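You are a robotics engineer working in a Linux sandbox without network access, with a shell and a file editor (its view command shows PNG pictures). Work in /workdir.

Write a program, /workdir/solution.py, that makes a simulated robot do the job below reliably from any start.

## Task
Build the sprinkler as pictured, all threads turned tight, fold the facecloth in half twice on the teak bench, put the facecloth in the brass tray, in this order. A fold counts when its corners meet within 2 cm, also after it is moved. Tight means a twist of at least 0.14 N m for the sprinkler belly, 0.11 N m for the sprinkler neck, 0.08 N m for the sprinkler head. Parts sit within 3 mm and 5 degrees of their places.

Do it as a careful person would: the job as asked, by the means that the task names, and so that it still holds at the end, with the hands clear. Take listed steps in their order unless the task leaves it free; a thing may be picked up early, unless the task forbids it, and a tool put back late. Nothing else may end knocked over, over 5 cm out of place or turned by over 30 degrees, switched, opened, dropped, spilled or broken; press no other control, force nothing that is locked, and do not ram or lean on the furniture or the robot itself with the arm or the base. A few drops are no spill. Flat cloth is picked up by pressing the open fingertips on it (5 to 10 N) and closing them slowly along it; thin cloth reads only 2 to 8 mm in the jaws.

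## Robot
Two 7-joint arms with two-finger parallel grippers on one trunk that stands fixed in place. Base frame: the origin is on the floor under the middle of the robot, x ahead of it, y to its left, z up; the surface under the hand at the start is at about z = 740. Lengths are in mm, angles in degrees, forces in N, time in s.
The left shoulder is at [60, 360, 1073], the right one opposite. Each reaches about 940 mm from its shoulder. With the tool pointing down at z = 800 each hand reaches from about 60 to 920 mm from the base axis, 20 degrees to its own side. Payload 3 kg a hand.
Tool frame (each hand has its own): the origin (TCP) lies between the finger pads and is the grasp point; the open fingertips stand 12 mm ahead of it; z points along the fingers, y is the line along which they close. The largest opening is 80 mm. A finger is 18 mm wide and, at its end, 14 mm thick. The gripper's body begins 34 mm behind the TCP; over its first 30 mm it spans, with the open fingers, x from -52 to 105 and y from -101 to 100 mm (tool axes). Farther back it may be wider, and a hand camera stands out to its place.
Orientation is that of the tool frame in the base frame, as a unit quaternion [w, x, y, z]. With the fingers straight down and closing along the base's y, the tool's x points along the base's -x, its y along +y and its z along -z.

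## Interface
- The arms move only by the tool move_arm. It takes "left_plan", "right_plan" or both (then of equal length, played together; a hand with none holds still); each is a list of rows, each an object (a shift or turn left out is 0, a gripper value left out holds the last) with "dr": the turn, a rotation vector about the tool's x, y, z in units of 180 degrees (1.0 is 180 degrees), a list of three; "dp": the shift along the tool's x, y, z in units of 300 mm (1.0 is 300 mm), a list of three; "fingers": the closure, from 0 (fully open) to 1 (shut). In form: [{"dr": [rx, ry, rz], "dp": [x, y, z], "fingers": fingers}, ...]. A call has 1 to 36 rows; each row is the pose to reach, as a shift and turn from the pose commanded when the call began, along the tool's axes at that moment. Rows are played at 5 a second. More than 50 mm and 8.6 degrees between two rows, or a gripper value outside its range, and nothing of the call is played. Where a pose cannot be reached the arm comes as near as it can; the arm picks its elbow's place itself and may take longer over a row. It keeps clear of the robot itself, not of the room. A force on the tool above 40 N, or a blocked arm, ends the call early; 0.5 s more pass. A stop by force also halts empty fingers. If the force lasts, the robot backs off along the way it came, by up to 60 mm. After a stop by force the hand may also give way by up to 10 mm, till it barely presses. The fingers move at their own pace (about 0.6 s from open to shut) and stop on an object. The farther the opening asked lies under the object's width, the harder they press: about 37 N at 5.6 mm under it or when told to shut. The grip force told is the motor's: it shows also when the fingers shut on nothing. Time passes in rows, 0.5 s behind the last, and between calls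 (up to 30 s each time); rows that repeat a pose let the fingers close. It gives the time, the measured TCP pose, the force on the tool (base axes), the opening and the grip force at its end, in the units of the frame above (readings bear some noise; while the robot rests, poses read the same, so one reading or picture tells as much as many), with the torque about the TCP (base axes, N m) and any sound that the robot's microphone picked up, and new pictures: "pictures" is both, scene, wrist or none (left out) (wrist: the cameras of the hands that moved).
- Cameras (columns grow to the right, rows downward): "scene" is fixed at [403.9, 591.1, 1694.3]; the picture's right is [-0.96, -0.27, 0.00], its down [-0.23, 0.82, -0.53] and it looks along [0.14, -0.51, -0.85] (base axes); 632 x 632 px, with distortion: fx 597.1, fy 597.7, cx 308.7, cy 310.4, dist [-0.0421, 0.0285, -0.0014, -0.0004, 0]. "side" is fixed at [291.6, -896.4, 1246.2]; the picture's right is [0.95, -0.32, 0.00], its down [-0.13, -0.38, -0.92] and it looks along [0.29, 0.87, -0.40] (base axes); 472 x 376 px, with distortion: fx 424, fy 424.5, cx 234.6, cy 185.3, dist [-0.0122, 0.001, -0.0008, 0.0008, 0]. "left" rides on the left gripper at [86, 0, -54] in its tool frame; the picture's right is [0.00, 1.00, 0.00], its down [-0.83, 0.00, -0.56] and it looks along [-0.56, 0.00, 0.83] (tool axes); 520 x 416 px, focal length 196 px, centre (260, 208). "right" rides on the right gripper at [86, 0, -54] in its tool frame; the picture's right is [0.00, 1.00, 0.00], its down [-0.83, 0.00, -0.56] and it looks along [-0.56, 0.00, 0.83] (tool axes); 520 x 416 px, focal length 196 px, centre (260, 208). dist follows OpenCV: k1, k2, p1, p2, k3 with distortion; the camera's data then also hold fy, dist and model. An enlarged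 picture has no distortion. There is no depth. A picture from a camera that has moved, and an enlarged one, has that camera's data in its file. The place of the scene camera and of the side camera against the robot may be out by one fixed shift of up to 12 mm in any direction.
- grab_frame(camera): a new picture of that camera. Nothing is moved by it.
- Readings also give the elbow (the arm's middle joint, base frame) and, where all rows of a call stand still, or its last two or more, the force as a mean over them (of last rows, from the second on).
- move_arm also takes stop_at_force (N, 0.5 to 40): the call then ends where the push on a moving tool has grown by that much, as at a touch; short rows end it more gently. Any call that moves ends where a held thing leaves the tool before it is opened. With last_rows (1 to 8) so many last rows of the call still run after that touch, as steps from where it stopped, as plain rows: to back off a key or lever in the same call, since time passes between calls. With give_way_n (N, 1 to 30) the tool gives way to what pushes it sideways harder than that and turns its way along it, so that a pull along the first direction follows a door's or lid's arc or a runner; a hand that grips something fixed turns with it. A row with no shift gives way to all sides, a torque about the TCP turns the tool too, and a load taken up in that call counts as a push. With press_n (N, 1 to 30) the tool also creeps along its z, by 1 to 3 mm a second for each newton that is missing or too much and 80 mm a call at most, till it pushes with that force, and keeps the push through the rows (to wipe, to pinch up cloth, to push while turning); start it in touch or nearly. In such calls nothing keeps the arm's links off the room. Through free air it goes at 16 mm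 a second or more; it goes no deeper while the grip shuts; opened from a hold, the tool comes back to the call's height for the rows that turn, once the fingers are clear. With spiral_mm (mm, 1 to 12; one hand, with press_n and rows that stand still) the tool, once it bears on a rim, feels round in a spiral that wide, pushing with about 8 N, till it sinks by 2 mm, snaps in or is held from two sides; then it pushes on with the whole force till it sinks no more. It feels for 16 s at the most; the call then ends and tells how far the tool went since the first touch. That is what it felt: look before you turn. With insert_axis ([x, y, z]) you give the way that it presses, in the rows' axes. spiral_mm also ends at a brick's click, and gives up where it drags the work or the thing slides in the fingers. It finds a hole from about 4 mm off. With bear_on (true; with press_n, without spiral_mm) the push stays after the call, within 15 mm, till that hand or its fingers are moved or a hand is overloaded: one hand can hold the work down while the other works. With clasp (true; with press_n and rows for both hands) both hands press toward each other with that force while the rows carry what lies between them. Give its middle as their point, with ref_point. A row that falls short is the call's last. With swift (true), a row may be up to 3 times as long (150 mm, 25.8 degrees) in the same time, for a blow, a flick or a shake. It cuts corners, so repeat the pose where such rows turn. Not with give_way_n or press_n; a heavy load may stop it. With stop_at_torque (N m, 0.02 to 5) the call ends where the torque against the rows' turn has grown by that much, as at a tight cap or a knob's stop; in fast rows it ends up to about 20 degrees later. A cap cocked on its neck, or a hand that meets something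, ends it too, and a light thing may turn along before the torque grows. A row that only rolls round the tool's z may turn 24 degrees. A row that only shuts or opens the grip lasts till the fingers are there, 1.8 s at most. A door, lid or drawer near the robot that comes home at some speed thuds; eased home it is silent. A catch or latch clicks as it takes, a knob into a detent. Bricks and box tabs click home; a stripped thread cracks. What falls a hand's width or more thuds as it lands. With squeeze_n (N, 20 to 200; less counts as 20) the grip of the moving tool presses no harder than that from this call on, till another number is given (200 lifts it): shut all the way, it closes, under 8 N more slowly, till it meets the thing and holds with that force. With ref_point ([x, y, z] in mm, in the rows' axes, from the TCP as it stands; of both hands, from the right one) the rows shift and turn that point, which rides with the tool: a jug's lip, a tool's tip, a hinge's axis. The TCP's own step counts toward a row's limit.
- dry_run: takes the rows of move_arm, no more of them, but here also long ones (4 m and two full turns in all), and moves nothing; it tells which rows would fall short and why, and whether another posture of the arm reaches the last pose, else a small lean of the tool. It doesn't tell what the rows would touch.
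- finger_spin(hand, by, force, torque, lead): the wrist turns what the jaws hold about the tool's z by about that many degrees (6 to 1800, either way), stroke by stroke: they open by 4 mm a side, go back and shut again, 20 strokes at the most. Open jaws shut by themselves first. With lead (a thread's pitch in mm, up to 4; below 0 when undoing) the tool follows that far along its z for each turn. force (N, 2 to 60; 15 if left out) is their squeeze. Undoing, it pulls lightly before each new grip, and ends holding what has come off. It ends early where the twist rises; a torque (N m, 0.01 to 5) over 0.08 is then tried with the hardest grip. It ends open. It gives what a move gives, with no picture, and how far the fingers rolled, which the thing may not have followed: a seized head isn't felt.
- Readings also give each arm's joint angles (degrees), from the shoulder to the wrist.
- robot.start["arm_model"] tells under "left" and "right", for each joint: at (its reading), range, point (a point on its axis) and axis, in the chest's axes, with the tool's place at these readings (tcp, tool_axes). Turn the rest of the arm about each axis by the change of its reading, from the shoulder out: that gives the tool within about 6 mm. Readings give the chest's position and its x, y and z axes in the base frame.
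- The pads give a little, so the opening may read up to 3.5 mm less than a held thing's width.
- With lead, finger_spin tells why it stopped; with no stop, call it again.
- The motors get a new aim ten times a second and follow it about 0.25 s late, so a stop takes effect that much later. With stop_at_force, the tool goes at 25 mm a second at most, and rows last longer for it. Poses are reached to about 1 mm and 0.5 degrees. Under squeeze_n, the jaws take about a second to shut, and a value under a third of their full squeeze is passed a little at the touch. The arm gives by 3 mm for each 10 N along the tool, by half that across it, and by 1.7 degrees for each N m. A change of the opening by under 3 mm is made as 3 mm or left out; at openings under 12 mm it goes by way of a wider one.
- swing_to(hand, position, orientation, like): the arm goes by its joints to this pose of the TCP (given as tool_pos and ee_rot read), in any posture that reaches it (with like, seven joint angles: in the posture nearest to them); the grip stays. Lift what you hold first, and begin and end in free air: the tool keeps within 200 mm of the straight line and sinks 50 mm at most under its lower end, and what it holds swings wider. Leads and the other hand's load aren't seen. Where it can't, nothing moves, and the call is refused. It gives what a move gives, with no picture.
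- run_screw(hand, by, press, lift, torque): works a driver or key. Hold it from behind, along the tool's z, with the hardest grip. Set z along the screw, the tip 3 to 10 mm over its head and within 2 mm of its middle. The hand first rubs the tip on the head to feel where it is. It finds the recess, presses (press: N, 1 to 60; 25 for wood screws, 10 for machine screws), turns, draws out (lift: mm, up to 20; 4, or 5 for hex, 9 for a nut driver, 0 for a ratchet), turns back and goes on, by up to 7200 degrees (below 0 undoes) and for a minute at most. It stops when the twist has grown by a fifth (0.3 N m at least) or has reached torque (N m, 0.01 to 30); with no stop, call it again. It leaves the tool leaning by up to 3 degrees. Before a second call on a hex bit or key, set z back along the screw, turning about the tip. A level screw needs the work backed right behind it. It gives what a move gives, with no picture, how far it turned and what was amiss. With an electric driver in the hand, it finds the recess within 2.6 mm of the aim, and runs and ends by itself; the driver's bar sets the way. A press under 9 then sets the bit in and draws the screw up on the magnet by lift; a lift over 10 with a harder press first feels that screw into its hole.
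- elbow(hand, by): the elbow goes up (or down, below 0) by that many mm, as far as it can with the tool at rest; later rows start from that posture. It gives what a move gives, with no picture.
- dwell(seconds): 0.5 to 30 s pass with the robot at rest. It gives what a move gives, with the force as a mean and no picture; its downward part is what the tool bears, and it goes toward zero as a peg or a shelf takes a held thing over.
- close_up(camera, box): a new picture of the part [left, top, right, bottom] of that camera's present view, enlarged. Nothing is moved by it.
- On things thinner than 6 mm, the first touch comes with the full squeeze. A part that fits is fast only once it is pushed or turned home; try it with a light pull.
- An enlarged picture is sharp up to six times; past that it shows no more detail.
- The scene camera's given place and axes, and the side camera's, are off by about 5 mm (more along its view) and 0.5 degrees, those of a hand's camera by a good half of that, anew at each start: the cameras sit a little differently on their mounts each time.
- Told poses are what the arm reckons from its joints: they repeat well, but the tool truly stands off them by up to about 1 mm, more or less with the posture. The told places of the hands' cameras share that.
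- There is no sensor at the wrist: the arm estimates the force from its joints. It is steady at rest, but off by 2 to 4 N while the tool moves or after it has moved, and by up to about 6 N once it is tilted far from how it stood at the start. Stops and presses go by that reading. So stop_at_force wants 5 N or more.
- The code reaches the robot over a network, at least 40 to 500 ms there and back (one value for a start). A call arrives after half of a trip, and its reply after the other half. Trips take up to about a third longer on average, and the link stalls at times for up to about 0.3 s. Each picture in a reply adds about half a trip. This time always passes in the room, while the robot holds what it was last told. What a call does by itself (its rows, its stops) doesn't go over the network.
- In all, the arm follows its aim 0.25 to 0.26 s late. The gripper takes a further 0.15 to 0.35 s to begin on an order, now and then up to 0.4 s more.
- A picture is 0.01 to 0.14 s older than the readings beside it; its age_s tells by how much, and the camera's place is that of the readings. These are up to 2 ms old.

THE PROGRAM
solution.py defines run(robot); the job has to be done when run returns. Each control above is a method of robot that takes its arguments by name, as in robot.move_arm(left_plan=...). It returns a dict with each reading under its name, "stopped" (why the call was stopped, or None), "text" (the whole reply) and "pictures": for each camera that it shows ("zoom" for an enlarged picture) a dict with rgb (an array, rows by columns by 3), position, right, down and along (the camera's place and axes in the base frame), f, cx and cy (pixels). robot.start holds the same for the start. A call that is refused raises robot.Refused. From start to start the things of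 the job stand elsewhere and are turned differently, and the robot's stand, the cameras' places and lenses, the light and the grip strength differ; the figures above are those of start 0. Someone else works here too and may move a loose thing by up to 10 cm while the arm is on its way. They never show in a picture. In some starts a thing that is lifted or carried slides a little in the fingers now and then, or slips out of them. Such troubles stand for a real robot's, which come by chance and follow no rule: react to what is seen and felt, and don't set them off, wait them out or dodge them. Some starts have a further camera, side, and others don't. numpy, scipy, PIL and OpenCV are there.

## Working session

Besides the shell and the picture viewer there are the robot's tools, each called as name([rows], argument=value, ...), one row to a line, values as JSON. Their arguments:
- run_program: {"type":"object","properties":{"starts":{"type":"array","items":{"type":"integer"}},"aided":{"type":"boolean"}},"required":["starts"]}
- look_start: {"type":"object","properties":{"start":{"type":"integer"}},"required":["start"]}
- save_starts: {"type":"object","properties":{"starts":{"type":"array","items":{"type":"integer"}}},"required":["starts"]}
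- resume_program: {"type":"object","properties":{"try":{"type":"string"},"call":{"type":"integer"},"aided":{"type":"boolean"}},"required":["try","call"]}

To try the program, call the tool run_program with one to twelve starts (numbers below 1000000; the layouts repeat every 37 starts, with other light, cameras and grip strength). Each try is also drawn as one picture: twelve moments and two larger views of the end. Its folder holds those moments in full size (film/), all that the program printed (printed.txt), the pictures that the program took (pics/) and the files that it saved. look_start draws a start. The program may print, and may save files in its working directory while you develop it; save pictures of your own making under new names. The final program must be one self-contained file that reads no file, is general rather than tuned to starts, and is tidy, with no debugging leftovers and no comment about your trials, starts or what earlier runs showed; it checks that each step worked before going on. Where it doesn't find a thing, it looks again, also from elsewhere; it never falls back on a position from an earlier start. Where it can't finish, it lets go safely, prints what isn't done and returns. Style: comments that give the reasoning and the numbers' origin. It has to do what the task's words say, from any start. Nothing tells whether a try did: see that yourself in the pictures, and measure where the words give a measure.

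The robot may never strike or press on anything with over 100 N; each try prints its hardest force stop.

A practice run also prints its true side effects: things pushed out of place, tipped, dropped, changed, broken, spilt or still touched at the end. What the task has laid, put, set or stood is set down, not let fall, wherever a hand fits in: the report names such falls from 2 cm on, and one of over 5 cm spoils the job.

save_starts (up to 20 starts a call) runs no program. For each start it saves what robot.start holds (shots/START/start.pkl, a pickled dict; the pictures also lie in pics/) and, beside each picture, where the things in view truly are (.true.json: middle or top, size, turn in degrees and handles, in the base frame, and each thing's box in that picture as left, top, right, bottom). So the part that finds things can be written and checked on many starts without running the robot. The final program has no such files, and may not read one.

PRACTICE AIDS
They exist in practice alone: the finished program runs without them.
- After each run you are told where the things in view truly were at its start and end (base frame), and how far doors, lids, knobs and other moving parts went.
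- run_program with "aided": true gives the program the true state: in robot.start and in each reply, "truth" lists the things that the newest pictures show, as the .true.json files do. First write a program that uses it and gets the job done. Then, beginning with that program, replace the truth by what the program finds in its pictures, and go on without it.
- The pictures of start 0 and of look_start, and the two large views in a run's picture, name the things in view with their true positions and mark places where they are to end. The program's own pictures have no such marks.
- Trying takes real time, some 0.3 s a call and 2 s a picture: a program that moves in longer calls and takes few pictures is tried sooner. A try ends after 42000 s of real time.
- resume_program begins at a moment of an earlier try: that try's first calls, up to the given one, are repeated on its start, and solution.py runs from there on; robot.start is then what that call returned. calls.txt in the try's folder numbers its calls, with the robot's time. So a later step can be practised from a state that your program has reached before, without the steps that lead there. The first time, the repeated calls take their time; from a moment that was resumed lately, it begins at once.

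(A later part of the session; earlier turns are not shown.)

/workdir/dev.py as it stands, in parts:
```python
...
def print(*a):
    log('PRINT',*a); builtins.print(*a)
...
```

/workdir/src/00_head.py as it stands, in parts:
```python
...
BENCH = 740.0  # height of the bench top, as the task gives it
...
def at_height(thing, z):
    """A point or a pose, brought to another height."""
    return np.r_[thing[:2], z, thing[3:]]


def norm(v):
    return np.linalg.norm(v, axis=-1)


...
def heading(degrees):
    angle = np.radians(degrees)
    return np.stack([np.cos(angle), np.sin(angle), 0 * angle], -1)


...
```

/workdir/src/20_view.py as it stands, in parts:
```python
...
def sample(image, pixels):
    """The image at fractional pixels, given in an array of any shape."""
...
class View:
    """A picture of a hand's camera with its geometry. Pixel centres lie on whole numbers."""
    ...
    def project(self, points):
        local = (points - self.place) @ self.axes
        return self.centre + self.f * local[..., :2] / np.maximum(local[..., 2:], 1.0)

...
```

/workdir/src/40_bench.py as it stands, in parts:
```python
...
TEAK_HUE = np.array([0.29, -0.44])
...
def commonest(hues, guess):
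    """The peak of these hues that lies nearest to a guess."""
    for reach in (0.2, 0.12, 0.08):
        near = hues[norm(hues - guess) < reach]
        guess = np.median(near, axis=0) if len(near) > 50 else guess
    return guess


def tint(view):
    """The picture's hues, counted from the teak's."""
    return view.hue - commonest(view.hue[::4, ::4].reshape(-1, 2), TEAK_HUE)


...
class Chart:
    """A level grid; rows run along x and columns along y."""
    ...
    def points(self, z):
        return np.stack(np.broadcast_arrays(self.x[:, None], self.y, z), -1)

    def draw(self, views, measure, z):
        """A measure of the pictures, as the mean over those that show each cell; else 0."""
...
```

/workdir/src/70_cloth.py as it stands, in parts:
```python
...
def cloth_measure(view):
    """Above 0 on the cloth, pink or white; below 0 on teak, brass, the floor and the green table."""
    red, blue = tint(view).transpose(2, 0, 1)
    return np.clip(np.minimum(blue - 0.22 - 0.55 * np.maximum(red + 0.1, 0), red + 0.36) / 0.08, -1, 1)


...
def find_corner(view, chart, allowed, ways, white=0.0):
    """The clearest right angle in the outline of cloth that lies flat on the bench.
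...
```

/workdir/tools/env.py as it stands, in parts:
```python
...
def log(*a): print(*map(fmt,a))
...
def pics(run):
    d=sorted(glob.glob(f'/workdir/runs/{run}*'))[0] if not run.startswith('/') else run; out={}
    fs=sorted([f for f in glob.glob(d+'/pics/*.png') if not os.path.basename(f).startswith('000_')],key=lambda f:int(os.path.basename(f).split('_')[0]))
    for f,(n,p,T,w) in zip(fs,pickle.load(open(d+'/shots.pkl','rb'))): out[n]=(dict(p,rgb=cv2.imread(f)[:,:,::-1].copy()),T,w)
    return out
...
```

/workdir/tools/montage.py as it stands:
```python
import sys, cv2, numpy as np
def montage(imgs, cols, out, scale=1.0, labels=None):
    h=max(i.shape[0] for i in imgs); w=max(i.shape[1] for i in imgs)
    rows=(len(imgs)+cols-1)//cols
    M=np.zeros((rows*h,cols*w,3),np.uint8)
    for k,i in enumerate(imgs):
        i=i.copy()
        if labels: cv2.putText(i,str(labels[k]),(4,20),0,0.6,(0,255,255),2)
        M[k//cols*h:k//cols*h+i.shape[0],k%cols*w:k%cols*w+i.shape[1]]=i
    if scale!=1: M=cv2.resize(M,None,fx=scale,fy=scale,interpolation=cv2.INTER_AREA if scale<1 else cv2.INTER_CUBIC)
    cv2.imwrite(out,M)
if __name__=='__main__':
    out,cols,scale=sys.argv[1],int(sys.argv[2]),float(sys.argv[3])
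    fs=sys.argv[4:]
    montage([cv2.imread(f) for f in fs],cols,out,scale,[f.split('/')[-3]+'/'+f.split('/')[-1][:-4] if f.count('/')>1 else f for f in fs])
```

View /workdir/v/a.png

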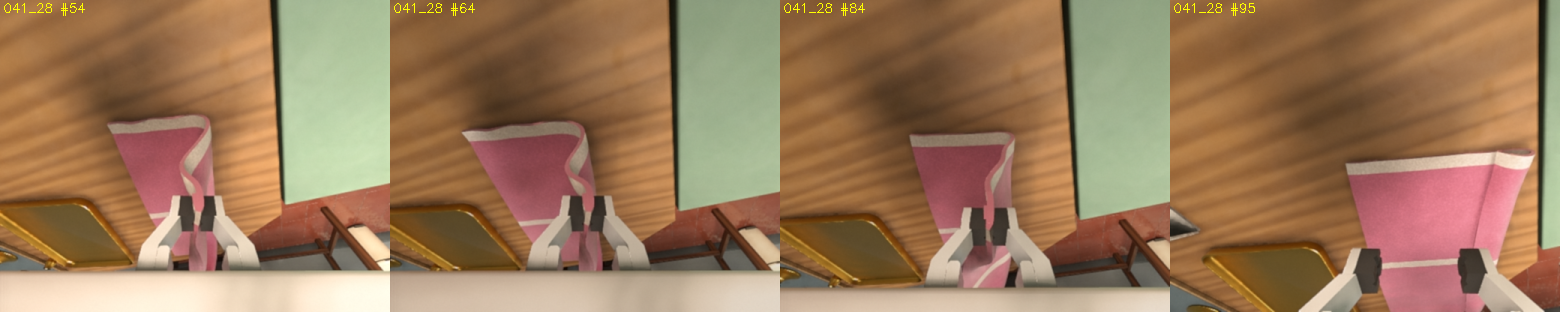

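```bash
cd /workdir && grep -E " tail " runs/041_start28/log.txt | grep -v "T tail" | cut -c1-110 | head -5; cat > /tmp/t3.py <<'E'
exec(open('/workdir/tools/env.py').read())
P=pics('041_start28'); ims=[]
for n in (53,54,64,84):
    if n not in P: continue
    p,T,w=P[n]; v=View(p,np.zeros(6),w); C=np.array(T['facecloth']['own_corners'],float)
    c=C[np.argmin(norm(C-v.place)+1000*(C[:,2]>760))]
    ch=Chart(c-60,c+60,0.5); m=ch.draw([v],cloth_measure,742.5); rgb=sample(v.rgb,v.project(ch.points(742.5)))
    h=sample(np.float32(tint(v)),v.project(ch.points(742.5)))
    ims+= [rgb[:,:,::-1],cv2.cvtColor(np.uint8(127+127*m),cv2.COLOR_GRAY2BGR)]
    wh=(rgb.min(-1)>150)&(np.ptp(rgb,axis=-1)<45); print(n,p['f'],np.median(h[wh],axis=0) if wh.any() else 0,commonest(v.hue[::4,::4].reshape(-1,2),TEAK_HUE))
cv2.imwrite('/workdir/v/a.png',np.vstack([np.hstack(ims[::2]),np.hstack(ims[1::2])]))
E
python3 /tmp/t3.py
```

```text
 136 #54   tail [-7.3 69.6 0] [383.4 12.8 0] 394.8 3.7 -5.3 0.98 0.89 hang [1 1]
 146 #59   tail [10.5 96.6 0] [357.6 -27.3 0] 368.6 10.4 -7.6 0.74 0.95 hang [1 0.89]
 155 #64   tail [-11.3 28 0] [376.6 -27.8 0] 391.9 3.8 -2.2 0.98 0.94 hang [0.89 0.89]
 170 #70   tail [-11 37.4 0] [377.8 -20.2 0] 393 6.6 -5.4 0.98 0.96 hang [1 1]
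 205 #84   tail [-7.9 45.9 0] [388.2 30.3 0] 396.4 3.7 -2.3 0.97 0.89 hang [1 1]
53 195.8 [-0.2250784   0.37754124] [ 0.29907012 -0.42682815]
54 195.8 0 [ 0.33186746 -0.42865443]
64 195.8 [-0.22059095  0.31824332] [ 0.33095026 -0.42586946]
84 207.8 0 [ 0.33458376 -0.4368155 ]
```

View /workdir/v/a.png

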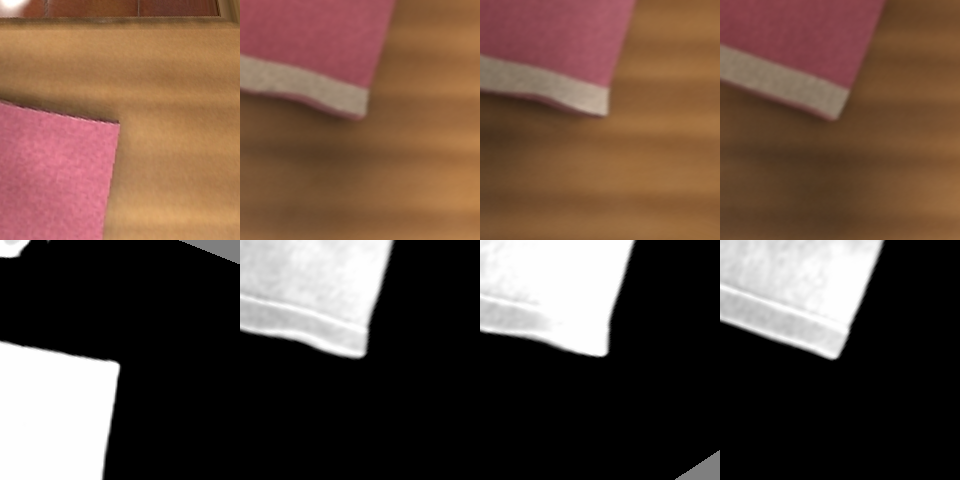

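```bash
cd /workdir && sed -i 's|red + 0.36) / 0.08, -1, 1)|red + 0.36) / 0.035, -1, 1)|' src/70_cloth.py && cat > /tmp/t3.py <<'E'
exec(open('/workdir/tools/env.py').read())
import re
for d in sorted(glob.glob('/workdir/runs/041_start*')):
    P=pics(d); out=[]
    for l in open(d+'/log.txt'):
        m=re.match(r'\s*\d+ #(\d+)\s+tail (.*)',l)
        if not m: continue
        n=int(m[1]); w=re.sub(r'[\[\]]','',m[2]).split(); r=[];tips=[]
        C=np.array(P[n][1]['facecloth']['own_corners'],float)
        for k,way,old in ((n-1,115,w[9]),(n,25,w[10])):
            p,T,wd=P[k]; v=View(p,np.zeros(6),wd); c=C[np.argmax(C@heading(way)-1000*(C[:,2]>765))]
            ch=Chart(c-80,c+80,1.5); co=find_corner(v,ch,norm(ch.points(BENCH)-at_height(c,BENCH))<35,way+np.arange(-30,31,3))
            r.append('%s>%.2f(%.0f,z%.0f)'%(old[1:],co.clear,norm((co.tip-c)[:2]),c[2]-740))
        if min(float(w[9]),float(w[10]))>0.7: out.append(' '.join(r).replace('0.','.')+' L'+w[6][:3])
    print(d[-7:],' | '.join(out))
E
python3 /tmp/t3.py
```

```text
start10 .98>.98(1,z3) .95>.96(15,z16) L394 | .98>.98(3,z4) .97>.97(10,z9) L395 | .98>.98(1,z4) .97>.97(6,z9) L397 | .97>.97(4,z3) .98>.98(6,z3) L397
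start11 .98>.98(7,z3) .96>.97(7,z7) L393 | .97>.98(4,z3) .97>.97(7,z7) L392 | .98>.98(6,z3) .97>.98(7,z3) L395 | .97>.97(7,z3) .98>.98(4,z4) L394 | .98>.98(4,z3) .97>.98(3,z4) L394 | .97>.97(6,z3) .97>.98(6,z3) L397
start24 .97>.98(6,z3) .97>.97(6,z3) L395 | .98>.98(4,z3) .98>.99(3,z3) L394 | .83>.85(18,z3) .97>.98(4,z5) L377 | .97>.98(6,z3) .98>.98(4,z3) L394 | .98>.97(6,z3) .98>.98(3,z3) L394 | .96>.97(6,z6) .98>.98(3,z3) L395 | .97>.97(6,z6) .98>.99(3,z3) L394 | .97>.98(4,z3) .97>.98(4,z3) L391
start25 .97>.98(4,z3) .96>.97(1,z7) L398 | .98>.99(4,z3) .98>.98(1,z7) L399 | .97>.98(6,z3) .98>.99(1,z3) L398 | .97>.97(6,z3) .98>.99(4,z11) L394 | .98>.98(6,z3) .98>.98(1,z3) L395 | .98>.98(6,z3) .99>.98(2,z3) L394 | .95>.95(7,z9) .97>.98(1,z5) L395
start28 .98>.99(1,z3) .89>.97(1,z9) L394 | .74>.73(8,z3) .95>.96(2,z8) L368 | .98>.99(1,z3) .94>.96(2,z8) L391 | .98>.98(3,z3) .96>.97(1,z8) L393 | .97>.97(1,z3) .89>.97(2,z3) L396 | .97>.97(3,z3) .94>.98(2,z3) L394 | .97>.98(1,z3) .97>.98(1,z3) L395 | .98>.98(3,z3) .89>.98(2,z4) L394 | .78>.78(22,z3) .97>.97(2,z4) L383 | .97>.98(1,z3) .96>.98(2,z4) L394 | .98>.98(3,z3) .98>.98(1,z4) L395
_start3 .98>.98(3,z3) .97>.96(9,z12) L397 | .98>.99(3,z3) .97>.97(6,z12) L394 | .97>.99(4,z3) .98>.98(6,z3) L393 | .98>.98(6,z5) .98>.98(3,z3) L395 | .98>.98(5,z5) .98>.98(1,z3) L395 | .92>.92(22,z3) .98>.98(3,z3) L389
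_start4 .98>.98(6,z3) .96>.97(2,z6) L397 | .98>.98(5,z3) .98>.97(3,z5) L396 | .98>.98(4,z3) .97>.98(1,z3) L396 | .97>.96(4,z3) .96>.97(3,z9) L390
_start5 .97>.97(4,z3) .95>.96(4,z13) L391 | .98>.98(3,z3) .95>.96(4,z13) L392 | .78>.78(26,z3) .96>.98(4,z3) L385 | .98>.98(3,z3) .98>.99(4,z3) L394 | .98>.99(4,z3) .97>.98(2,z3) L394 | .97>.98(2,z3) .97>.97(4,z8) L394 | .97>.99(3,z7) .97>.98(4,z3) L394 | .98>.98(2,z7) .98>.98(4,z3) L394 | .97>.98(4,z3) .92>.93(4,z14) L392
```

```bash
cd /workdir && cp src/75_fold.py old_75_fold_041.txt && grep -h " piece" runs/041_start*/log.txt | grep -v "T piece" | sed 's/.*\]\] //' | awk '{print}' | tr '\n' ';' | cut -c1-2600; sed -n 60,90p tools/reach.py
```

```text
1 L [403 411] W [139 134];1 L [202 196] W [139 141];1 L [201 196] W [140 142];1 L [201 195] W [131 140.3];0.99 L [403 409] W [131 137.3];0.98 L [393 409] W [133 141];0.97 L [204 191] W [135 141];0.97 L [204.4 192] W [135 140];0.95 L [195 192] W [142 138];0.94 L [200 192.6] W [143.8 143];1 L [401 407] W [132 134];0.98 L [202 197] W [138 144];0.96 L [203 196] W [138 141];0.95 L [201 194] W [140 146];0.99 L [404 411] W [133 133];0.99 L [200 196] W [138 136];1 L [200 196] W [137 137];1 L [194 196] W [136 140];1 L [198 197] W [136 139];1 L [402 412] W [134 137];1 L [198 192] W [136 139];0.99 L [199 193] W [136 140];0.98 L [199 190] W [136 139.7];1 L [402 406] W [136 134];0.99 L [204 196] W [138 143];0.99 L [204 196] W [138 143];0.96 L [202 194.1] W [139 142];0.99 L [398.2 409] W [133 140];0.99 L [193 190] W [140 140];0.99 L [194 191] W [138.6 140];0.99 L [199 188] W [139 139];0.99 L [399 400] W [134 133.2];0.92 L [221 207.9] W [151 176];0.93 L [260 213] W [150 156];1 L [228 201] W [128 183];1 L [399 406] W [134 138];0.99 L [197 193] W [138 139];0.98 L [198 192] W [139 140];0.98 L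 [191 190] W [136 140];0.95 L [196 193] W [141 142];1 L [401 411] W [136.3 136];1 L [198 193] W [137 140];1 L [198.4 193] W [138 141];1 L [202 195] W [137.3 144];0.99 L [404 412] W [136 135];1 L [199 193] W [137 141];1 L [198 193] W [137 140];1 L [197 196] W [138 144];
        except AttributeError: pass
        return edge
    def corner_near(s,h,spot,reach,ways): return Corner(s.trail_line().at(DA,100) if reach==150 else spot,np.mean(ways),1)
class FE:
    def closer(s,*a): return None
    def whole(s,*a): return None
for k in (map(int,sys.argv[1].split(',')) if len(sys.argv)>1 and sys.argv[1]!='all' else range(37)):
    R=ROOMS[k]; A=FA(R); F=F2(A,FE(),R); find_tray=lambda v:R.layout.tray; F.calibrated=True
    try:
        F.put_in_tray(F.fold_across(F.fold_lengthwise(F.spread_out()))); F.let_go()
    except Mishap as e:
        import traceback; print('MISHAP',e,[f.name for f in traceback.extract_tb(e.__traceback__)][1:])
    lim={'reach left':15,'reach right':15,'link':40,'hand':28,'arms':50}
    print(k,{a:b for a,b in A.worst.items() if b[0]<lim.get(a,1)})
```

```bash
cd /workdir && ls && wc -l src/*.py && cat mk.sh && cat src/75_fold.py
```

```text
base.py
dev.py
e1.py
e10.py
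e11.py
e12.py
e13.py
e14.py
e2.py
e3.py
e4.py
e5.py
e6.py
e7.py
e8.py
e9.py
ec.py
ef.py
eg.py
kin.py
mk.sh
old
old_70_cloth_037.txt
old_75_fold_035.txt
old_75_fold_037.txt
old_75_fold_040.txt
old_75_fold_041.txt
pics
runs
shots
solution.py
src
start0
tools
v
    82 src/00_head.py
    64 src/08_chain.py
   129 src/10_arms.py
   116 src/20_view.py
   190 src/30_shapes.py
    79 src/35_fit.py
   153 src/40_bench.py
   109 src/45_search.py
   135 src/50_room.py
   135 src/55_scout.py
   160 src/60_plan.py
   252 src/65_build.py
    94 src/70_cloth.py
   459 src/75_fold.py
  2157 total
#!/bin/bash
# mk.sh part1.py part2.py ... -> solution.py
cat "$@" > /workdir/solution.py


# ---------------------------------------------------------------- folding the facecloth
# Every pinch is made at a corner that lies flat on the bench. Drawn along by one corner, the cloth
# trails the opposite one. Spread between those two and laid down, it shows the other two. Spread
# by a long edge and laid down, it has the other long edge straight; taken up by that, it is laid
# down again and folded back on itself. The right hand alone makes the second fold.
PARK = {hand: pose_at(SHOULDER[hand] + [530, 0, 20]) for hand in HANDS}
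STRIP_YAW, TRAIL_YAW = -20.0, -35.0  # slanted, so that the right arm reaches past the left hand
REACH = (350.0, 770.0)  # from shoulder to wrist, with 30 mm to spare at the elbow's two ends
# A pinch: the jaws' opening, how far in from the edge it is made, its tilt and push, and the
# widths that the jaws then read. The inner finger stands on the cloth; the tilt brings the outer
# one down beside it, where it pushes the edges of all layers up. With both fingers on the cloth
# and close together, only the top layer is gathered.
Pinch = namedtuple('Pinch', 'opening inset tilt push least most')
TOPMOST = Pinch(30, 0, 0, 7, 1.5, 30)
LOOSE = Pinch(50, 21, 3, 8, 3.3, 28)
SINGLE = Pinch(44, 18, 3, 8, 3.3, 9)
DOUBLE = Pinch(50, 22, 7, 10, 6.6, 14)
FOURFOLD = Pinch(80, 36, 9, 10, 15, 28)
FROM_CORNER = 14.0  # along the edge; the 18 mm finger then stands fully on the cloth
DRAW = 10
CARRY = dict(across=50, down=[(25, 65, 0), (0, 33, 0)])


def leaned(hand, pose, least=0, level=False):
    """The pose, leant toward the shoulder, or away from it, as far as the arm needs to reach it.

    If the fingertips are to stay level with each other, it is leant about their line only.
    """
    away = heading(arm_heading(hand, pose) - pose[3])
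    way = np.r_[0, 0, 0, 0, -np.sign(away[0]), 0] if level else np.r_[0, 0, 0, 0, -away[0], away[1]]
    leanings = [pose + lean * way for lean in sorted(range(-20, 26 if level else 32, 2), key=lambda lean: abs(lean - least))]
    stretches = np.array([norm(backed(leaning, WRIST_BACK)[:3] - SHOULDER[hand]) for leaning in leanings])
    return leanings[np.abs(stretches - stretches.clip(*REACH)).argmin()]


def check(condition, otherwise):
    if not condition:
        raise Mishap(otherwise)


class Folder:
    """Folds the facecloth twice between the tray and the bench's right end, and lays it in the tray."""

    def __init__(self, arms, eyes, room):
        self.arms, self.eyes, self.room = arms, eyes, room
        self.front, self.end = room.layout.front, room.layout.wall - BENCH_LENGTH
        self.calibrated = False
        self.attempt = 0
        self.free_corner = (np.zeros(3), np.inf)  # about where, and within what, a single corner lies
        self.hang = np.ones(2)  # how far the cloth hangs from each hand, as a share of what it should

    def fold(self):
        """Returns whether the cloth lies folded in the tray. After a mishap it starts afresh."""
        for self.attempt in range(12):
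            try:
                self.put_in_tray(self.fold_across(self.fold_lengthwise(self.spread_out())))
                return True
            except Mishap as mishap:
                print(f'Facecloth: {mishap}.')
        return False

    def spread_out(self):
        """Gets the cloth from any state to hang from both hands by a long edge. Returns their span."""
        self.let_go()
        if not self.calibrated:
            self.calibrate()
        for _ in range(3):
            if self.draw_out():
                break
        else:
            raise Mishap('no corner came free')
        self.take_diagonal()
        return self.take_long_edge()

    def holds(self, hand):
        return TOPMOST.least < self.arms.width(hand) < TOPMOST.most - 2

    def go(self, hand, pose, opening=None):
        travel(self.arms, self.room, hand, pose, opening)

    def calibrate(self):
        """Measures how the right camera sits on its hand, with the sprinkler as the mark."""
        stack = self.room.parts['foot']
        spot = at_height(stack.centre + [-60, -260, 0], 1060)
        views = []
        for turn in (-25, 25):
            self.go('right', pose_at(spot, bearing(stack.centre - spot) + turn), WIDE_OPEN)
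            views.append(self.eyes.closer('right', stack.envelope(18)))
        mount = np.zeros(6)
        align(views, stack, (0, 0, 0, 0), (12, 8, 6, 4, 3, 2, 1.5, 1, 0.7, 0.7), mount)
        log('  mount right', mount[:3], np.degrees(mount[3:]), edge_support(views, stack))
        if edge_support(views, stack) > SURE:  # else the told place, some 3 mm off, has to do
            self.eyes.mount['right'] = mount
        self.calibrated = True

    def pinch(self, hand, pose, inward, pinch):
        """Presses the open fingertips on the cloth and closes them. Returns whether they hold it.

        `pose` stands on the cloth's edge; `inward` is the bearing from there into the cloth.
        """
        arms, inward = self.arms, heading(inward)
        side = np.sign(axes_of(pose)[:, 1] @ inward)
        pose = at_height(pose, BENCH + 16) + np.r_[pinch.inset * inward, 0, 0, side * pinch.tilt]
        pose = leaned(hand, pose, level=True)
        # The tray is light: a finger that hooks its rim would drag it away.
        tips = pose[:3] + np.linspace(-1, 1, 9)[:, None] * (pinch.opening / 2 + 14) * inward
        check(np.abs(self.room.layout.tray.outside(tips)).min() > 12, "it lies too near the tray's rim")
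        arms.move(hand, at_height(pose, BENCH + 80), opening=pinch.opening)
        arms.feel(hand, at_height(pose, BENCH + 8))
        arms.grip([hand], pinch.opening, press_n=pinch.push)
        pressed = arms.pose(hand)[2] - BENCH
        for _ in range(3):  # a fold that shifts between the jaws ends the call early
            width = min(arms.width(hand), pinch.opening)
            openings = np.r_[np.linspace(width, 0, int(width / 5) + 1), [0] * 4]
            if arms.play({hand: [{'fingers': closure(opening)} for opening in openings]}, press_n=pinch.push):
                break
        log('  pinched', hand, pinch.opening, 'z', pressed, arms.pose(hand)[2] - BENCH, 'w', arms.width(hand), 'lean', pose[4])
        if pinch.least < arms.width(hand) < pinch.most:
            return True
        self.release([hand], pinch.opening)
        return False

    def release(self, hands, opening):
        """Opens the jaws slowly, and rises slowly till the cloth has slid off the fingers."""
        arms = self.arms
        openings = np.r_[np.arange(max(map(arms.width, hands)) + 6, opening, 7), opening, opening]
        arms.play({hand: [{'fingers': closure(step)} for step in openings] for hand in hands})
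        arms.move_all({hand: [shifted(arms.pose(hand), UP * rise) for rise in (35, 110)] for hand in hands}, stride=15)

    def let_go(self):
        """Sets down what the hands hold, and parks the left one."""
        arms = self.arms
        self.hang[:] = 1
        holding = [hand for hand in HANDS if self.holds(hand)]
        if holding:
            arms.glide({hand: [at_height(arms.pose(hand), min(arms.pose(hand)[2], BENCH + 60))] for hand in holding},
                       stride=15)
            self.release(holding, 48)
        for hand, aside in (('right', -60), ('left', 60)):  # up and apart, as far as they get
            pose = shifted(arms.pose(hand), [0, aside * (arms.pose(hand)[2] < 1000), 0])
            arms.glide({hand: [leaned(hand, at_height(pose, max(pose[2], BENCH + 200)))]})
        self.park_left()

    def park_left(self):
        # Dodging the right arm, the left elbow may have sunk; drawn back so, it would meet the wall.
        self.arms.raise_elbow('left')
        self.go('left', PARK['left'], WIDE_OPEN)
        straighten(self.arms, self.room, 'left', 25)

    def strip_edge(self):
        """Where the open edge of the first fold is to lie: as far left as the tray lets it."""
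        start = np.array([max(self.front + 80, 370), 0, 0])  # nearer, the right arm is too bent
        edge = Edge(start, start + heading(STRIP_YAW))
        past = ((self.room.layout.tray.corners() - edge.start) @ edge.axes[1]).max() + 42
        start = edge.start + [0, past / edge.axes[1, 1], 0]
        return Edge(start, start + CLOTH_LONG * edge.axes[0])

    def trail_line(self):
        """The line that the cloth is drawn along: its sides then stay off the tray."""
        start = self.strip_edge().at(0, 45)
        return Edge(start, start + 420 * heading(TRAIL_YAW))

    def corner_near(self, hand, spot, reach, ways):
        square = Oblong(spot, 0, (2 * reach + 80,) * 2)
        chart = Chart(spot - reach - 45, spot + reach + 45, 1.5)
        return find_corner(self.eyes.closer(hand, square.corners()), chart,
                           norm(chart.points(BENCH) - spot) < reach, ways)

    def take_corner(self, hand, corner, yaws):
        """Pinches a corner, closing square to one of its edges. Returns it, or None.

        Of the four yaws that do so, each try takes the one nearest to its entry in `yaws`.
        """
        for wished in yaws:
            yaw = wished + (corner.way + 90 - wished) % 90 - 45
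            self.arms.move(hand, leaned(hand, pose_at(corner.tip + UP * 100, yaw), level=True), opening=WIDE_OPEN)
            corner = self.corner_near(hand, corner.tip, 30, corner.way + np.arange(-21, 22, 3))
            probe('corner', corner)
            if corner.clear < 0.5:
                return None
            inward, along = sorted(corner.way + np.array([135, 225]), key=lambda way: abs(heading(way) @ heading(yaw)))
            yaw += (inward - yaw) % 180 - 90
            if self.pinch(hand, pose_at(corner.tip + FROM_CORNER * heading(along), yaw), inward, LOOSE):
                return corner
        return None

    def find_heap(self):
        """Looks at the cloth from above. Returns the picture, a chart, and on that the cloth and
        the places where the jaws can come down."""
        straighten(self.arms, self.room, 'right', 25)  # drawing the cloth out winds it up by much
        aside = heading(137 * self.attempt) * min(15 * self.attempt, 30)
        self.go('right', pose_at(np.array([self.front + 300, self.end + 230, 1100]) + aside, pitch=15), WIDE_OPEN)
        view = self.eyes.whole('right')
        chart = Chart((self.front - 40, self.end - 150), (self.front + 640, self.end + 720), 1.5)
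        points = chart.points(BENCH)
        heap = largest_patch(chart.draw([view], pink_measure, BENCH + 10) > 0.2)
        check(heap.sum() > 3000, 'the cloth was not seen')
        # The jaws must come down within reach, on the bench or in the tray, not astride its rim.
        out = norm(points - at_height(SHOULDER['right'], BENCH))
        level = np.abs(self.room.layout.tray.outside(points)) > 40
        return view, chart, heap, level & (points[..., 0] > self.front + 25) & (290 < out) & (out < 800)

    def pick_up(self):
        """Lifts the cloth by a corner, and returns that; or else by its top layer, so that it falls open."""
        view, chart, heap, level = self.find_heap()
        points = chart.points(BENCH)
        (spot, reach), self.free_corner = self.free_corner, (np.zeros(3), 0)
        if spot is None:  # the end that trailed
            spot = points[heap][(points[heap] @ heading(TRAIL_YAW)).argmin()]
        near_pink = ndimage.distance_transform_edt(~heap) * chart.step < 45  # the hem is not pink
        corner = find_corner(view, chart, level & near_pink & (norm(points - spot) < reach),
                             range(-180, 180, 6), white=0.5 * np.isinf(reach))
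        log('  heap', heap.sum(), corner.tip, corner.way, corner.clear, 'reach', reach)
        if corner.clear > 0.6:
            # With its camera outside the corner, the hand has its body over the least cloth.
            yaw = np.clip(wrap(corner.way + 180 - 45) + 45, -40, 130)
            self.go('right', leaned('right', pose_at(corner.tip + UP * 170, yaw)))
            corner = self.take_corner('right', corner, (yaw, yaw + 90 * np.sign(45.5 - yaw)))
        else:
            corner = None
        if not corner:
            self.take_top_layer(chart, heap, level)
        # Rising over the heap's middle takes the cloth up without dragging it about.
        pose = self.arms.pose('right')
        over = [leaned('right', pose_at(at_height((points[heap].mean(0) + pose[:3]) / 2, z), pose[3]))
                for z in (1000, 1180, 1260)]
        self.arms.move('right', *over, stride=25)
        return corner

    def take_top_layer(self, chart, heap, level):
        points, depth = chart.points(BENCH), ndimage.distance_transform_edt(heap) * level * chart.step
        # Held off its middle, the cloth hangs with one corner lower than the rest.
        inner = points[depth >= min(32, 0.8 * depth.max())]
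        for k, opening in enumerate((30, 40, 50, 60)):
            spot = inner[(inner @ heading(TRAIL_YAW + 180 + 40 * ((self.attempt + k + 1) % 3 - 1))).argmax()]
            yaw = 70 - 45 * ((self.attempt + k) % 3)
            self.go('right', leaned('right', pose_at(spot + UP * 170, yaw)))
            if self.pinch('right', pose_at(spot, yaw), yaw + 90, TOPMOST._replace(opening=opening)):
                return
        raise Mishap('the pinches missed it')

    def draw_out(self):
        """Takes the cloth up and draws it down along the trail line. Returns whether it is held by a corner."""
        arms, line = self.arms, self.trail_line()
        corner = self.pick_up()
        # With the held corner pointing the way, the opposite one hangs behind and comes down flat.
        yaw = np.clip(wrap(arms.pose('right')[3] + line.yaw + DRAW - corner.way - 40) + 40, -85, 170) if corner else 55
        arms.move('right', pose_at(line.at(-130, 0, 520), yaw), stride=25, turn=6)
        # That corner hangs some 460 mm down. It touches at a slant and is drawn on, lest it tuck under.
        arms.move('right', *[leaned('right', pose_at(line.at(along, 0, height), yaw)) for along, height in (
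            (-110, 490), (60, 415), (230, 330), (350, 250), (410, 190))], stride=20)
        check(self.holds('right'), 'it slipped from the hand')
        if not corner:
            arms.move('right', leaned('right', pose_at(line.at(470, 50, 90), yaw)), stride=20)
            probe('drawn', line)
            self.let_go()
            self.free_corner = (None, 45)
        return bool(corner)

    def take_diagonal(self):
        """The left hand takes the corner that trails."""
        arms, line = self.arms, self.trail_line()
        arms.raise_elbow('right')
        # The left hand comes in low and leaning back, under the right elbow.
        self.go('left', leaned('left', pose_at(line.at(0, -220, 200), line.yaw), 20), WIDE_OPEN)
        arms.move('left', leaned('left', pose_at(line.at(0, -20, 190), line.yaw), 20))
        corner = self.corner_near('left', line.at(70, 30), 150, line.yaw + 180 + np.arange(-70, 71, 5))
        log('  trailing', (corner.tip - line.start) @ line.axes.T, corner.way - line.yaw - 180, corner.clear, 'yaw', arms.pose('right')[3])
        probe('trail', line)
        check(corner.clear > 0.5, 'no corner trailed')
        self.free_corner = (corner.tip, 60)
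        check(norm((arms.pose('right')[:3] - corner.tip)[:2]) > 290, 'it did not hang by a corner')
        check(self.take_corner('left', corner, (-45, -45, -80)), 'the pinches missed the trailing corner')
        self.free_corner = (corner.tip, 0)

    def both(self, edge, span, *stations, lean_above=190):
        """Ways for both hands, a span apart along an edge, through (across, height) stations."""
        ways = {hand: [] for hand in HANDS}
        for across, height in stations:
            half = np.sqrt(span ** 2 - np.ptp(height * self.hang) ** 2) / 2
            for hand, side, share in zip(HANDS, (-1, 1), self.hang):
                pose = pose_at(edge.at(edge.length / 2 + side * half, across, height * share), edge.yaw + 90 * (side + 1))
                # Held high, the left hand leans back to keep out of the right arm's way.
                ways[hand].append(leaned(hand, pose, 18 * (hand == 'left' and height > lean_above)))
        return ways

    def span(self):
        return norm((self.arms.pose('left') - self.arms.pose('right'))[:3])

    def carry_both(self, edge, span, *stations, stride=20, **options):
        self.arms.move_all(self.both(edge, span, *stations, **options), stride=stride)
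        check(all(map(self.holds, HANDS)), 'it slipped from a hand')

    def take_long_edge(self):
        """Lays the cloth down from its diagonal, changes the right hand to the next corner and
        spreads the long edge that this gives. Returns the hands' span."""
        arms, line = self.arms, self.trail_line()
        span = line.length  # the diagonal less the two pinches; on the bias the cloth stretches easily
        arms.move('left', leaned('left', shifted(arms.pose('left'), UP * 70), 10), stride=20)
        self.carry_both(line, span, (-40, 300), (-125, 280))
        # The two free corners hang 200 mm under the diagonal, each a third of the way from one end.
        self.carry_both(line, span, (-115, 235), (-50, 205), (35, 165), (100, 110), (110, 55), lean_above=0)
        self.release(['right'], 48)
        arms.move('right', leaned('right', pose_at(line.at(255, -20, 170), 180)), opening=WIDE_OPEN)
        corner = self.corner_near('right', line.at(300, -60), 100, line.yaw + 80 + np.arange(-35, 36, 5))
        stripe = stripe_shown(self.eyes.whole('right'), corner)
        log('  third', (corner.tip - line.start) @ line.axes.T, corner.way - line.yaw - 80, corner.clear, 'stripe', stripe)
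        probe('third', line)
        check(corner.clear > 0.6, 'no third corner was seen')
        if stripe < 0.03:
            # The other half would hook over the edge. Hung by that half's corner, it falls the other way.
            self.free_corner = (line.at(120, -30), 90)
            raise Mishap('its halves fell the wrong way round')
        check(self.take_corner('right', corner, (165, 165, 120)), 'the pinches missed the third corner')
        arms.move('right', leaned('right', shifted(arms.pose('right'), UP * 80)), stride=20)
        edge = self.strip_edge()
        self.carry_both(edge, min(self.span(), 330), (40, 330))
        taut = not arms.glide(self.both(edge, 410, (40, 330)), stride=1.5, stop_at_force=6)
        log('  stretched', taut, self.span(), [arms.width(hand) for hand in HANDS])
        probe('stretched', edge)
        check(taut and self.span() > 320, 'the hands did not hold a long edge')
        return self.span() - 8

    def find_tail(self):
        """The trailing edge, or None if it is not straight; and how clear its two corners are.

        A corner that is tucked under is blunt, and it makes the edge shorter.
        """
        edge = self.strip_edge()
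        near, far = [self.corner_near(hand, edge.at(along + 10, 25), 75, edge.yaw + way + np.arange(-30, 31, 3))
                     for hand, along, way in (('left', 0, 135), ('right', CLOTH_LONG, 45))]
        tail, clear = Edge(near.tip, far.tip), np.array([near.clear, far.clear])
        log('  tail', (near.tip - edge.start) @ edge.axes.T, (far.tip - edge.start) @ edge.axes.T, tail.length,
            near.way - tail.yaw - 135, far.way - tail.yaw - 45, near.clear, far.clear, 'hang', self.hang)
        probe('tail', tail)
        return tail if clear.min() > 0.92 and abs(tail.length - CLOTH_LONG) < 12 else None, clear

    def lay_tail(self, span):
        """Draws the hanging cloth down to the right till its lower edge lies straight. Returns that."""
        edge = self.strip_edge()
        for _ in range(5):
            # Set down steeply, the edge would tuck under; so it touches at a slant and is drawn on.
            self.carry_both(edge, span, (-25, 305), (-25, 288), stride=15)
            self.carry_both(edge, span, (0, 268), (60, 246), (115, 205), (130, 130), stride=25)
            tail, clear = self.find_tail()
            if tail:
                return tail
            self.carry_both(edge, span, (80, 230), (20, 305))
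            # Where the jaws have gathered more cloth, the corner hangs higher and touches too late.
            self.hang[clear.argmin()] -= 0.11
        raise Mishap('its edge did not come to lie straight')

    def change_edges(self, span):
        """Lets the held edge go and takes the cloth up by the straight one. Returns the new span."""
        arms, edge = self.arms, self.strip_edge()
        # Let go this far out, the upper part falls clear of the edge.
        self.carry_both(edge, span, (195, 100), (200, 55))
        self.release(HANDS, SINGLE.opening)
        self.hang[:] = 1
        for _ in range(4):
            arms.move_all(self.both(edge, CLOTH_LONG - 2 * FROM_CORNER, (90, 160)))
            tail = self.find_tail()[0]
            check(tail, 'its edge did not stay straight')
            span = tail.length - 2 * FROM_CORNER
            arms.move_all(self.both(tail, span, (0, 100)))
            if self.pinch('left', pose_at(tail.at(FROM_CORNER, 0), tail.yaw), tail.yaw - 90, SINGLE):
                if self.pinch('right', pose_at(tail.at(FROM_CORNER + span, 0), tail.yaw + 180), tail.yaw - 90, SINGLE):
                    self.carry_both(tail, span - 2, (45, 60), (70, 200), (15, 305))
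                    return span - 2
                self.release(['left'], SINGLE.opening)
        raise Mishap('the pinches missed its corners')

    def fold_lengthwise(self, span):
        """Lays one long edge on the other. Returns the open edge of the strip."""
        self.lay_tail(span)
        for _ in range(4):  # only pinches made on a straight edge hold the cloth truly enough
            span = self.change_edges(span)
            tail = self.lay_tail(span)
            if self.hang.min() == 1 and abs(tail.yaw - STRIP_YAW) < 2.5:
                break
        else:
            raise Mishap('it did not hang evenly')
        # Let go just over the lower layer, the pinched rim flips out 26 mm beyond the jaws. The
        # upper layer is laid a little toward the robot: in the second fold it has the shorter way.
        aim = Edge(tail.at(-6, 29), tail.at(tail.length - 6, 29))
        self.carry_both(aim, span, (25, 65), (0, 38), (0, 26), stride=10)
        self.release(HANDS, SINGLE.opening)
        self.arms.move('left', leaned('left', pose_at(tail.at(FROM_CORNER, -170, 280), tail.yaw), 10))
        self.park_left()
        return self.inspect(tail, 2 * CLOTH_THICK)

    def inspect(self, edge, height):
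        """Looks straight down on the folded cloth. Returns its open edge, if the layers match."""
        width = CLOTH_SHORT / 2
        self.arms.move('right', pose_at(edge.at(edge.length / 2, width / 2, 200), edge.yaw + 90, 15), opening=WIDE_OPEN)
        view = self.eyes.closer('right', edge.at([-40, edge.length + 40], [[-40], [width + 40]]).reshape(-1, 3))
        corners, full = measure_piece(view, edge, width, height)
        log('  piece', corners, full, 'L', corners[[1, 3], 0] - corners[[0, 2], 0], 'W', corners[2:, 1] - corners[:2, 1])
        probe('piece', edge)
        return Edge(edge.at(*corners[0]), edge.at(*corners[1]))

    def fold_across(self, strip):
        """Lays the strip's far end on its near end. Returns the open edge of the pad."""
        arms, across = self.arms, 30
        for _ in range(3):
            yaw = strip.yaw + 90
            arms.move('right', pose_at(strip.at(strip.length - DOUBLE.inset, across, 150), yaw))
            if self.pinch('right', pose_at(strip.at(strip.length, across), yaw), strip.yaw + 180, DOUBLE):
                break
            strip = self.inspect(strip, 2 * CLOTH_THICK)
        else:
            raise Mishap('the pinch missed a layer')
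        # The end goes over in an arch, a little lower than would pull at the fold.
        arms.move('right', pose_at(strip.at(strip.length - 55, across, 60), yaw),
                  pose_at(strip.at(strip.length / 2, across, 150), yaw), stride=12)
        # The pinch has drawn the whole strip along a little, so its near corner is found anew.
        near = self.corner_near('right', strip.at(20, -5), 30, strip.yaw + 135 + np.arange(-9, 10, 3))
        log('  near', (near.tip - strip.start) @ strip.axes.T, near.clear)
        check(near.clear > 0.6, 'its near corner was not seen')
        pad = Edge(near.tip, near.tip + CLOTH_LONG / 2 * strip.axes[0])
        probe('arch', pad)
        land, aside = 50, across + 7
        arms.move('right', pose_at(pad.at(land + 30, aside, 75), yaw), pose_at(pad.at(land, aside, 36), yaw), stride=12)
        self.release(['right'], DOUBLE.opening)
        return self.inspect(pad, 4 * CLOTH_THICK)

    def put_in_tray(self, pad):
        """Takes the pad by its open end, which keeps the corners together, and lays it in the tray."""
        arms, layout = self.arms, self.room.layout
        straighten(arms, self.room, 'right', 25)
        self.go('right', pose_at(at_height(layout.tray.centre, 1060) + [0, -80, 0], 70))
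        layout.tray = find_tray([self.eyes.whole('right')])
        start = layout.tray.centre + np.array([-pad.length, CLOTH_SHORT / 2]) / 2 @ layout.tray.axes
        self.carry(pad, Edge(start, start + pad.length * layout.tray.axes[0]), TRAY_FLOOR - BENCH)

    def carry(self, pad, place, floor):
        arms, across = self.arms, CARRY['across']
        self.go('right', pose_at(pad.at(pad.length / 2, across, 200), pad.yaw + 90))
        for _ in range(3):
            pad = self.inspect(pad, 4 * CLOTH_THICK)
            if self.pinch('right', pose_at(pad.at(0, across), pad.yaw + 90), pad.yaw, FOURFOLD):
                break
        else:
            raise Mishap('the pinch missed a layer')
        hang = CLOTH_LONG / 2 - FOURFOLD.inset - FOURFOLD.opening / 2 + 35
        arms.move('right', *[pose_at(pad.at(along, across, height), pad.yaw + 90)
                             for along, height in ((FOURFOLD.inset + 15, 70), (FOURFOLD.inset + hang - 50, hang + 60))], stride=12)
        probe('lifted', pad)
        end = CLOTH_LONG / 2
        inset = end - hang + 15
        arms.move('right', *[pose_at(place.at(along, across, height), place.yaw + 90) for along, height in (
            (end + 10, hang + 60), (end + 10, hang + 15), (end - 50, hang - 25))], stride=20)
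        arms.move('right', *[pose_at(place.at(inset + along, across, floor + height), place.yaw + 90, 0, roll)
                             for along, height, roll in CARRY['down']], stride=12)
        probe('down', place)
        self.release(['right'], FOURFOLD.opening)
        return self.inspect(Edge(place.start, place.at(end, 0)), floor + 4 * CLOTH_THICK)
```

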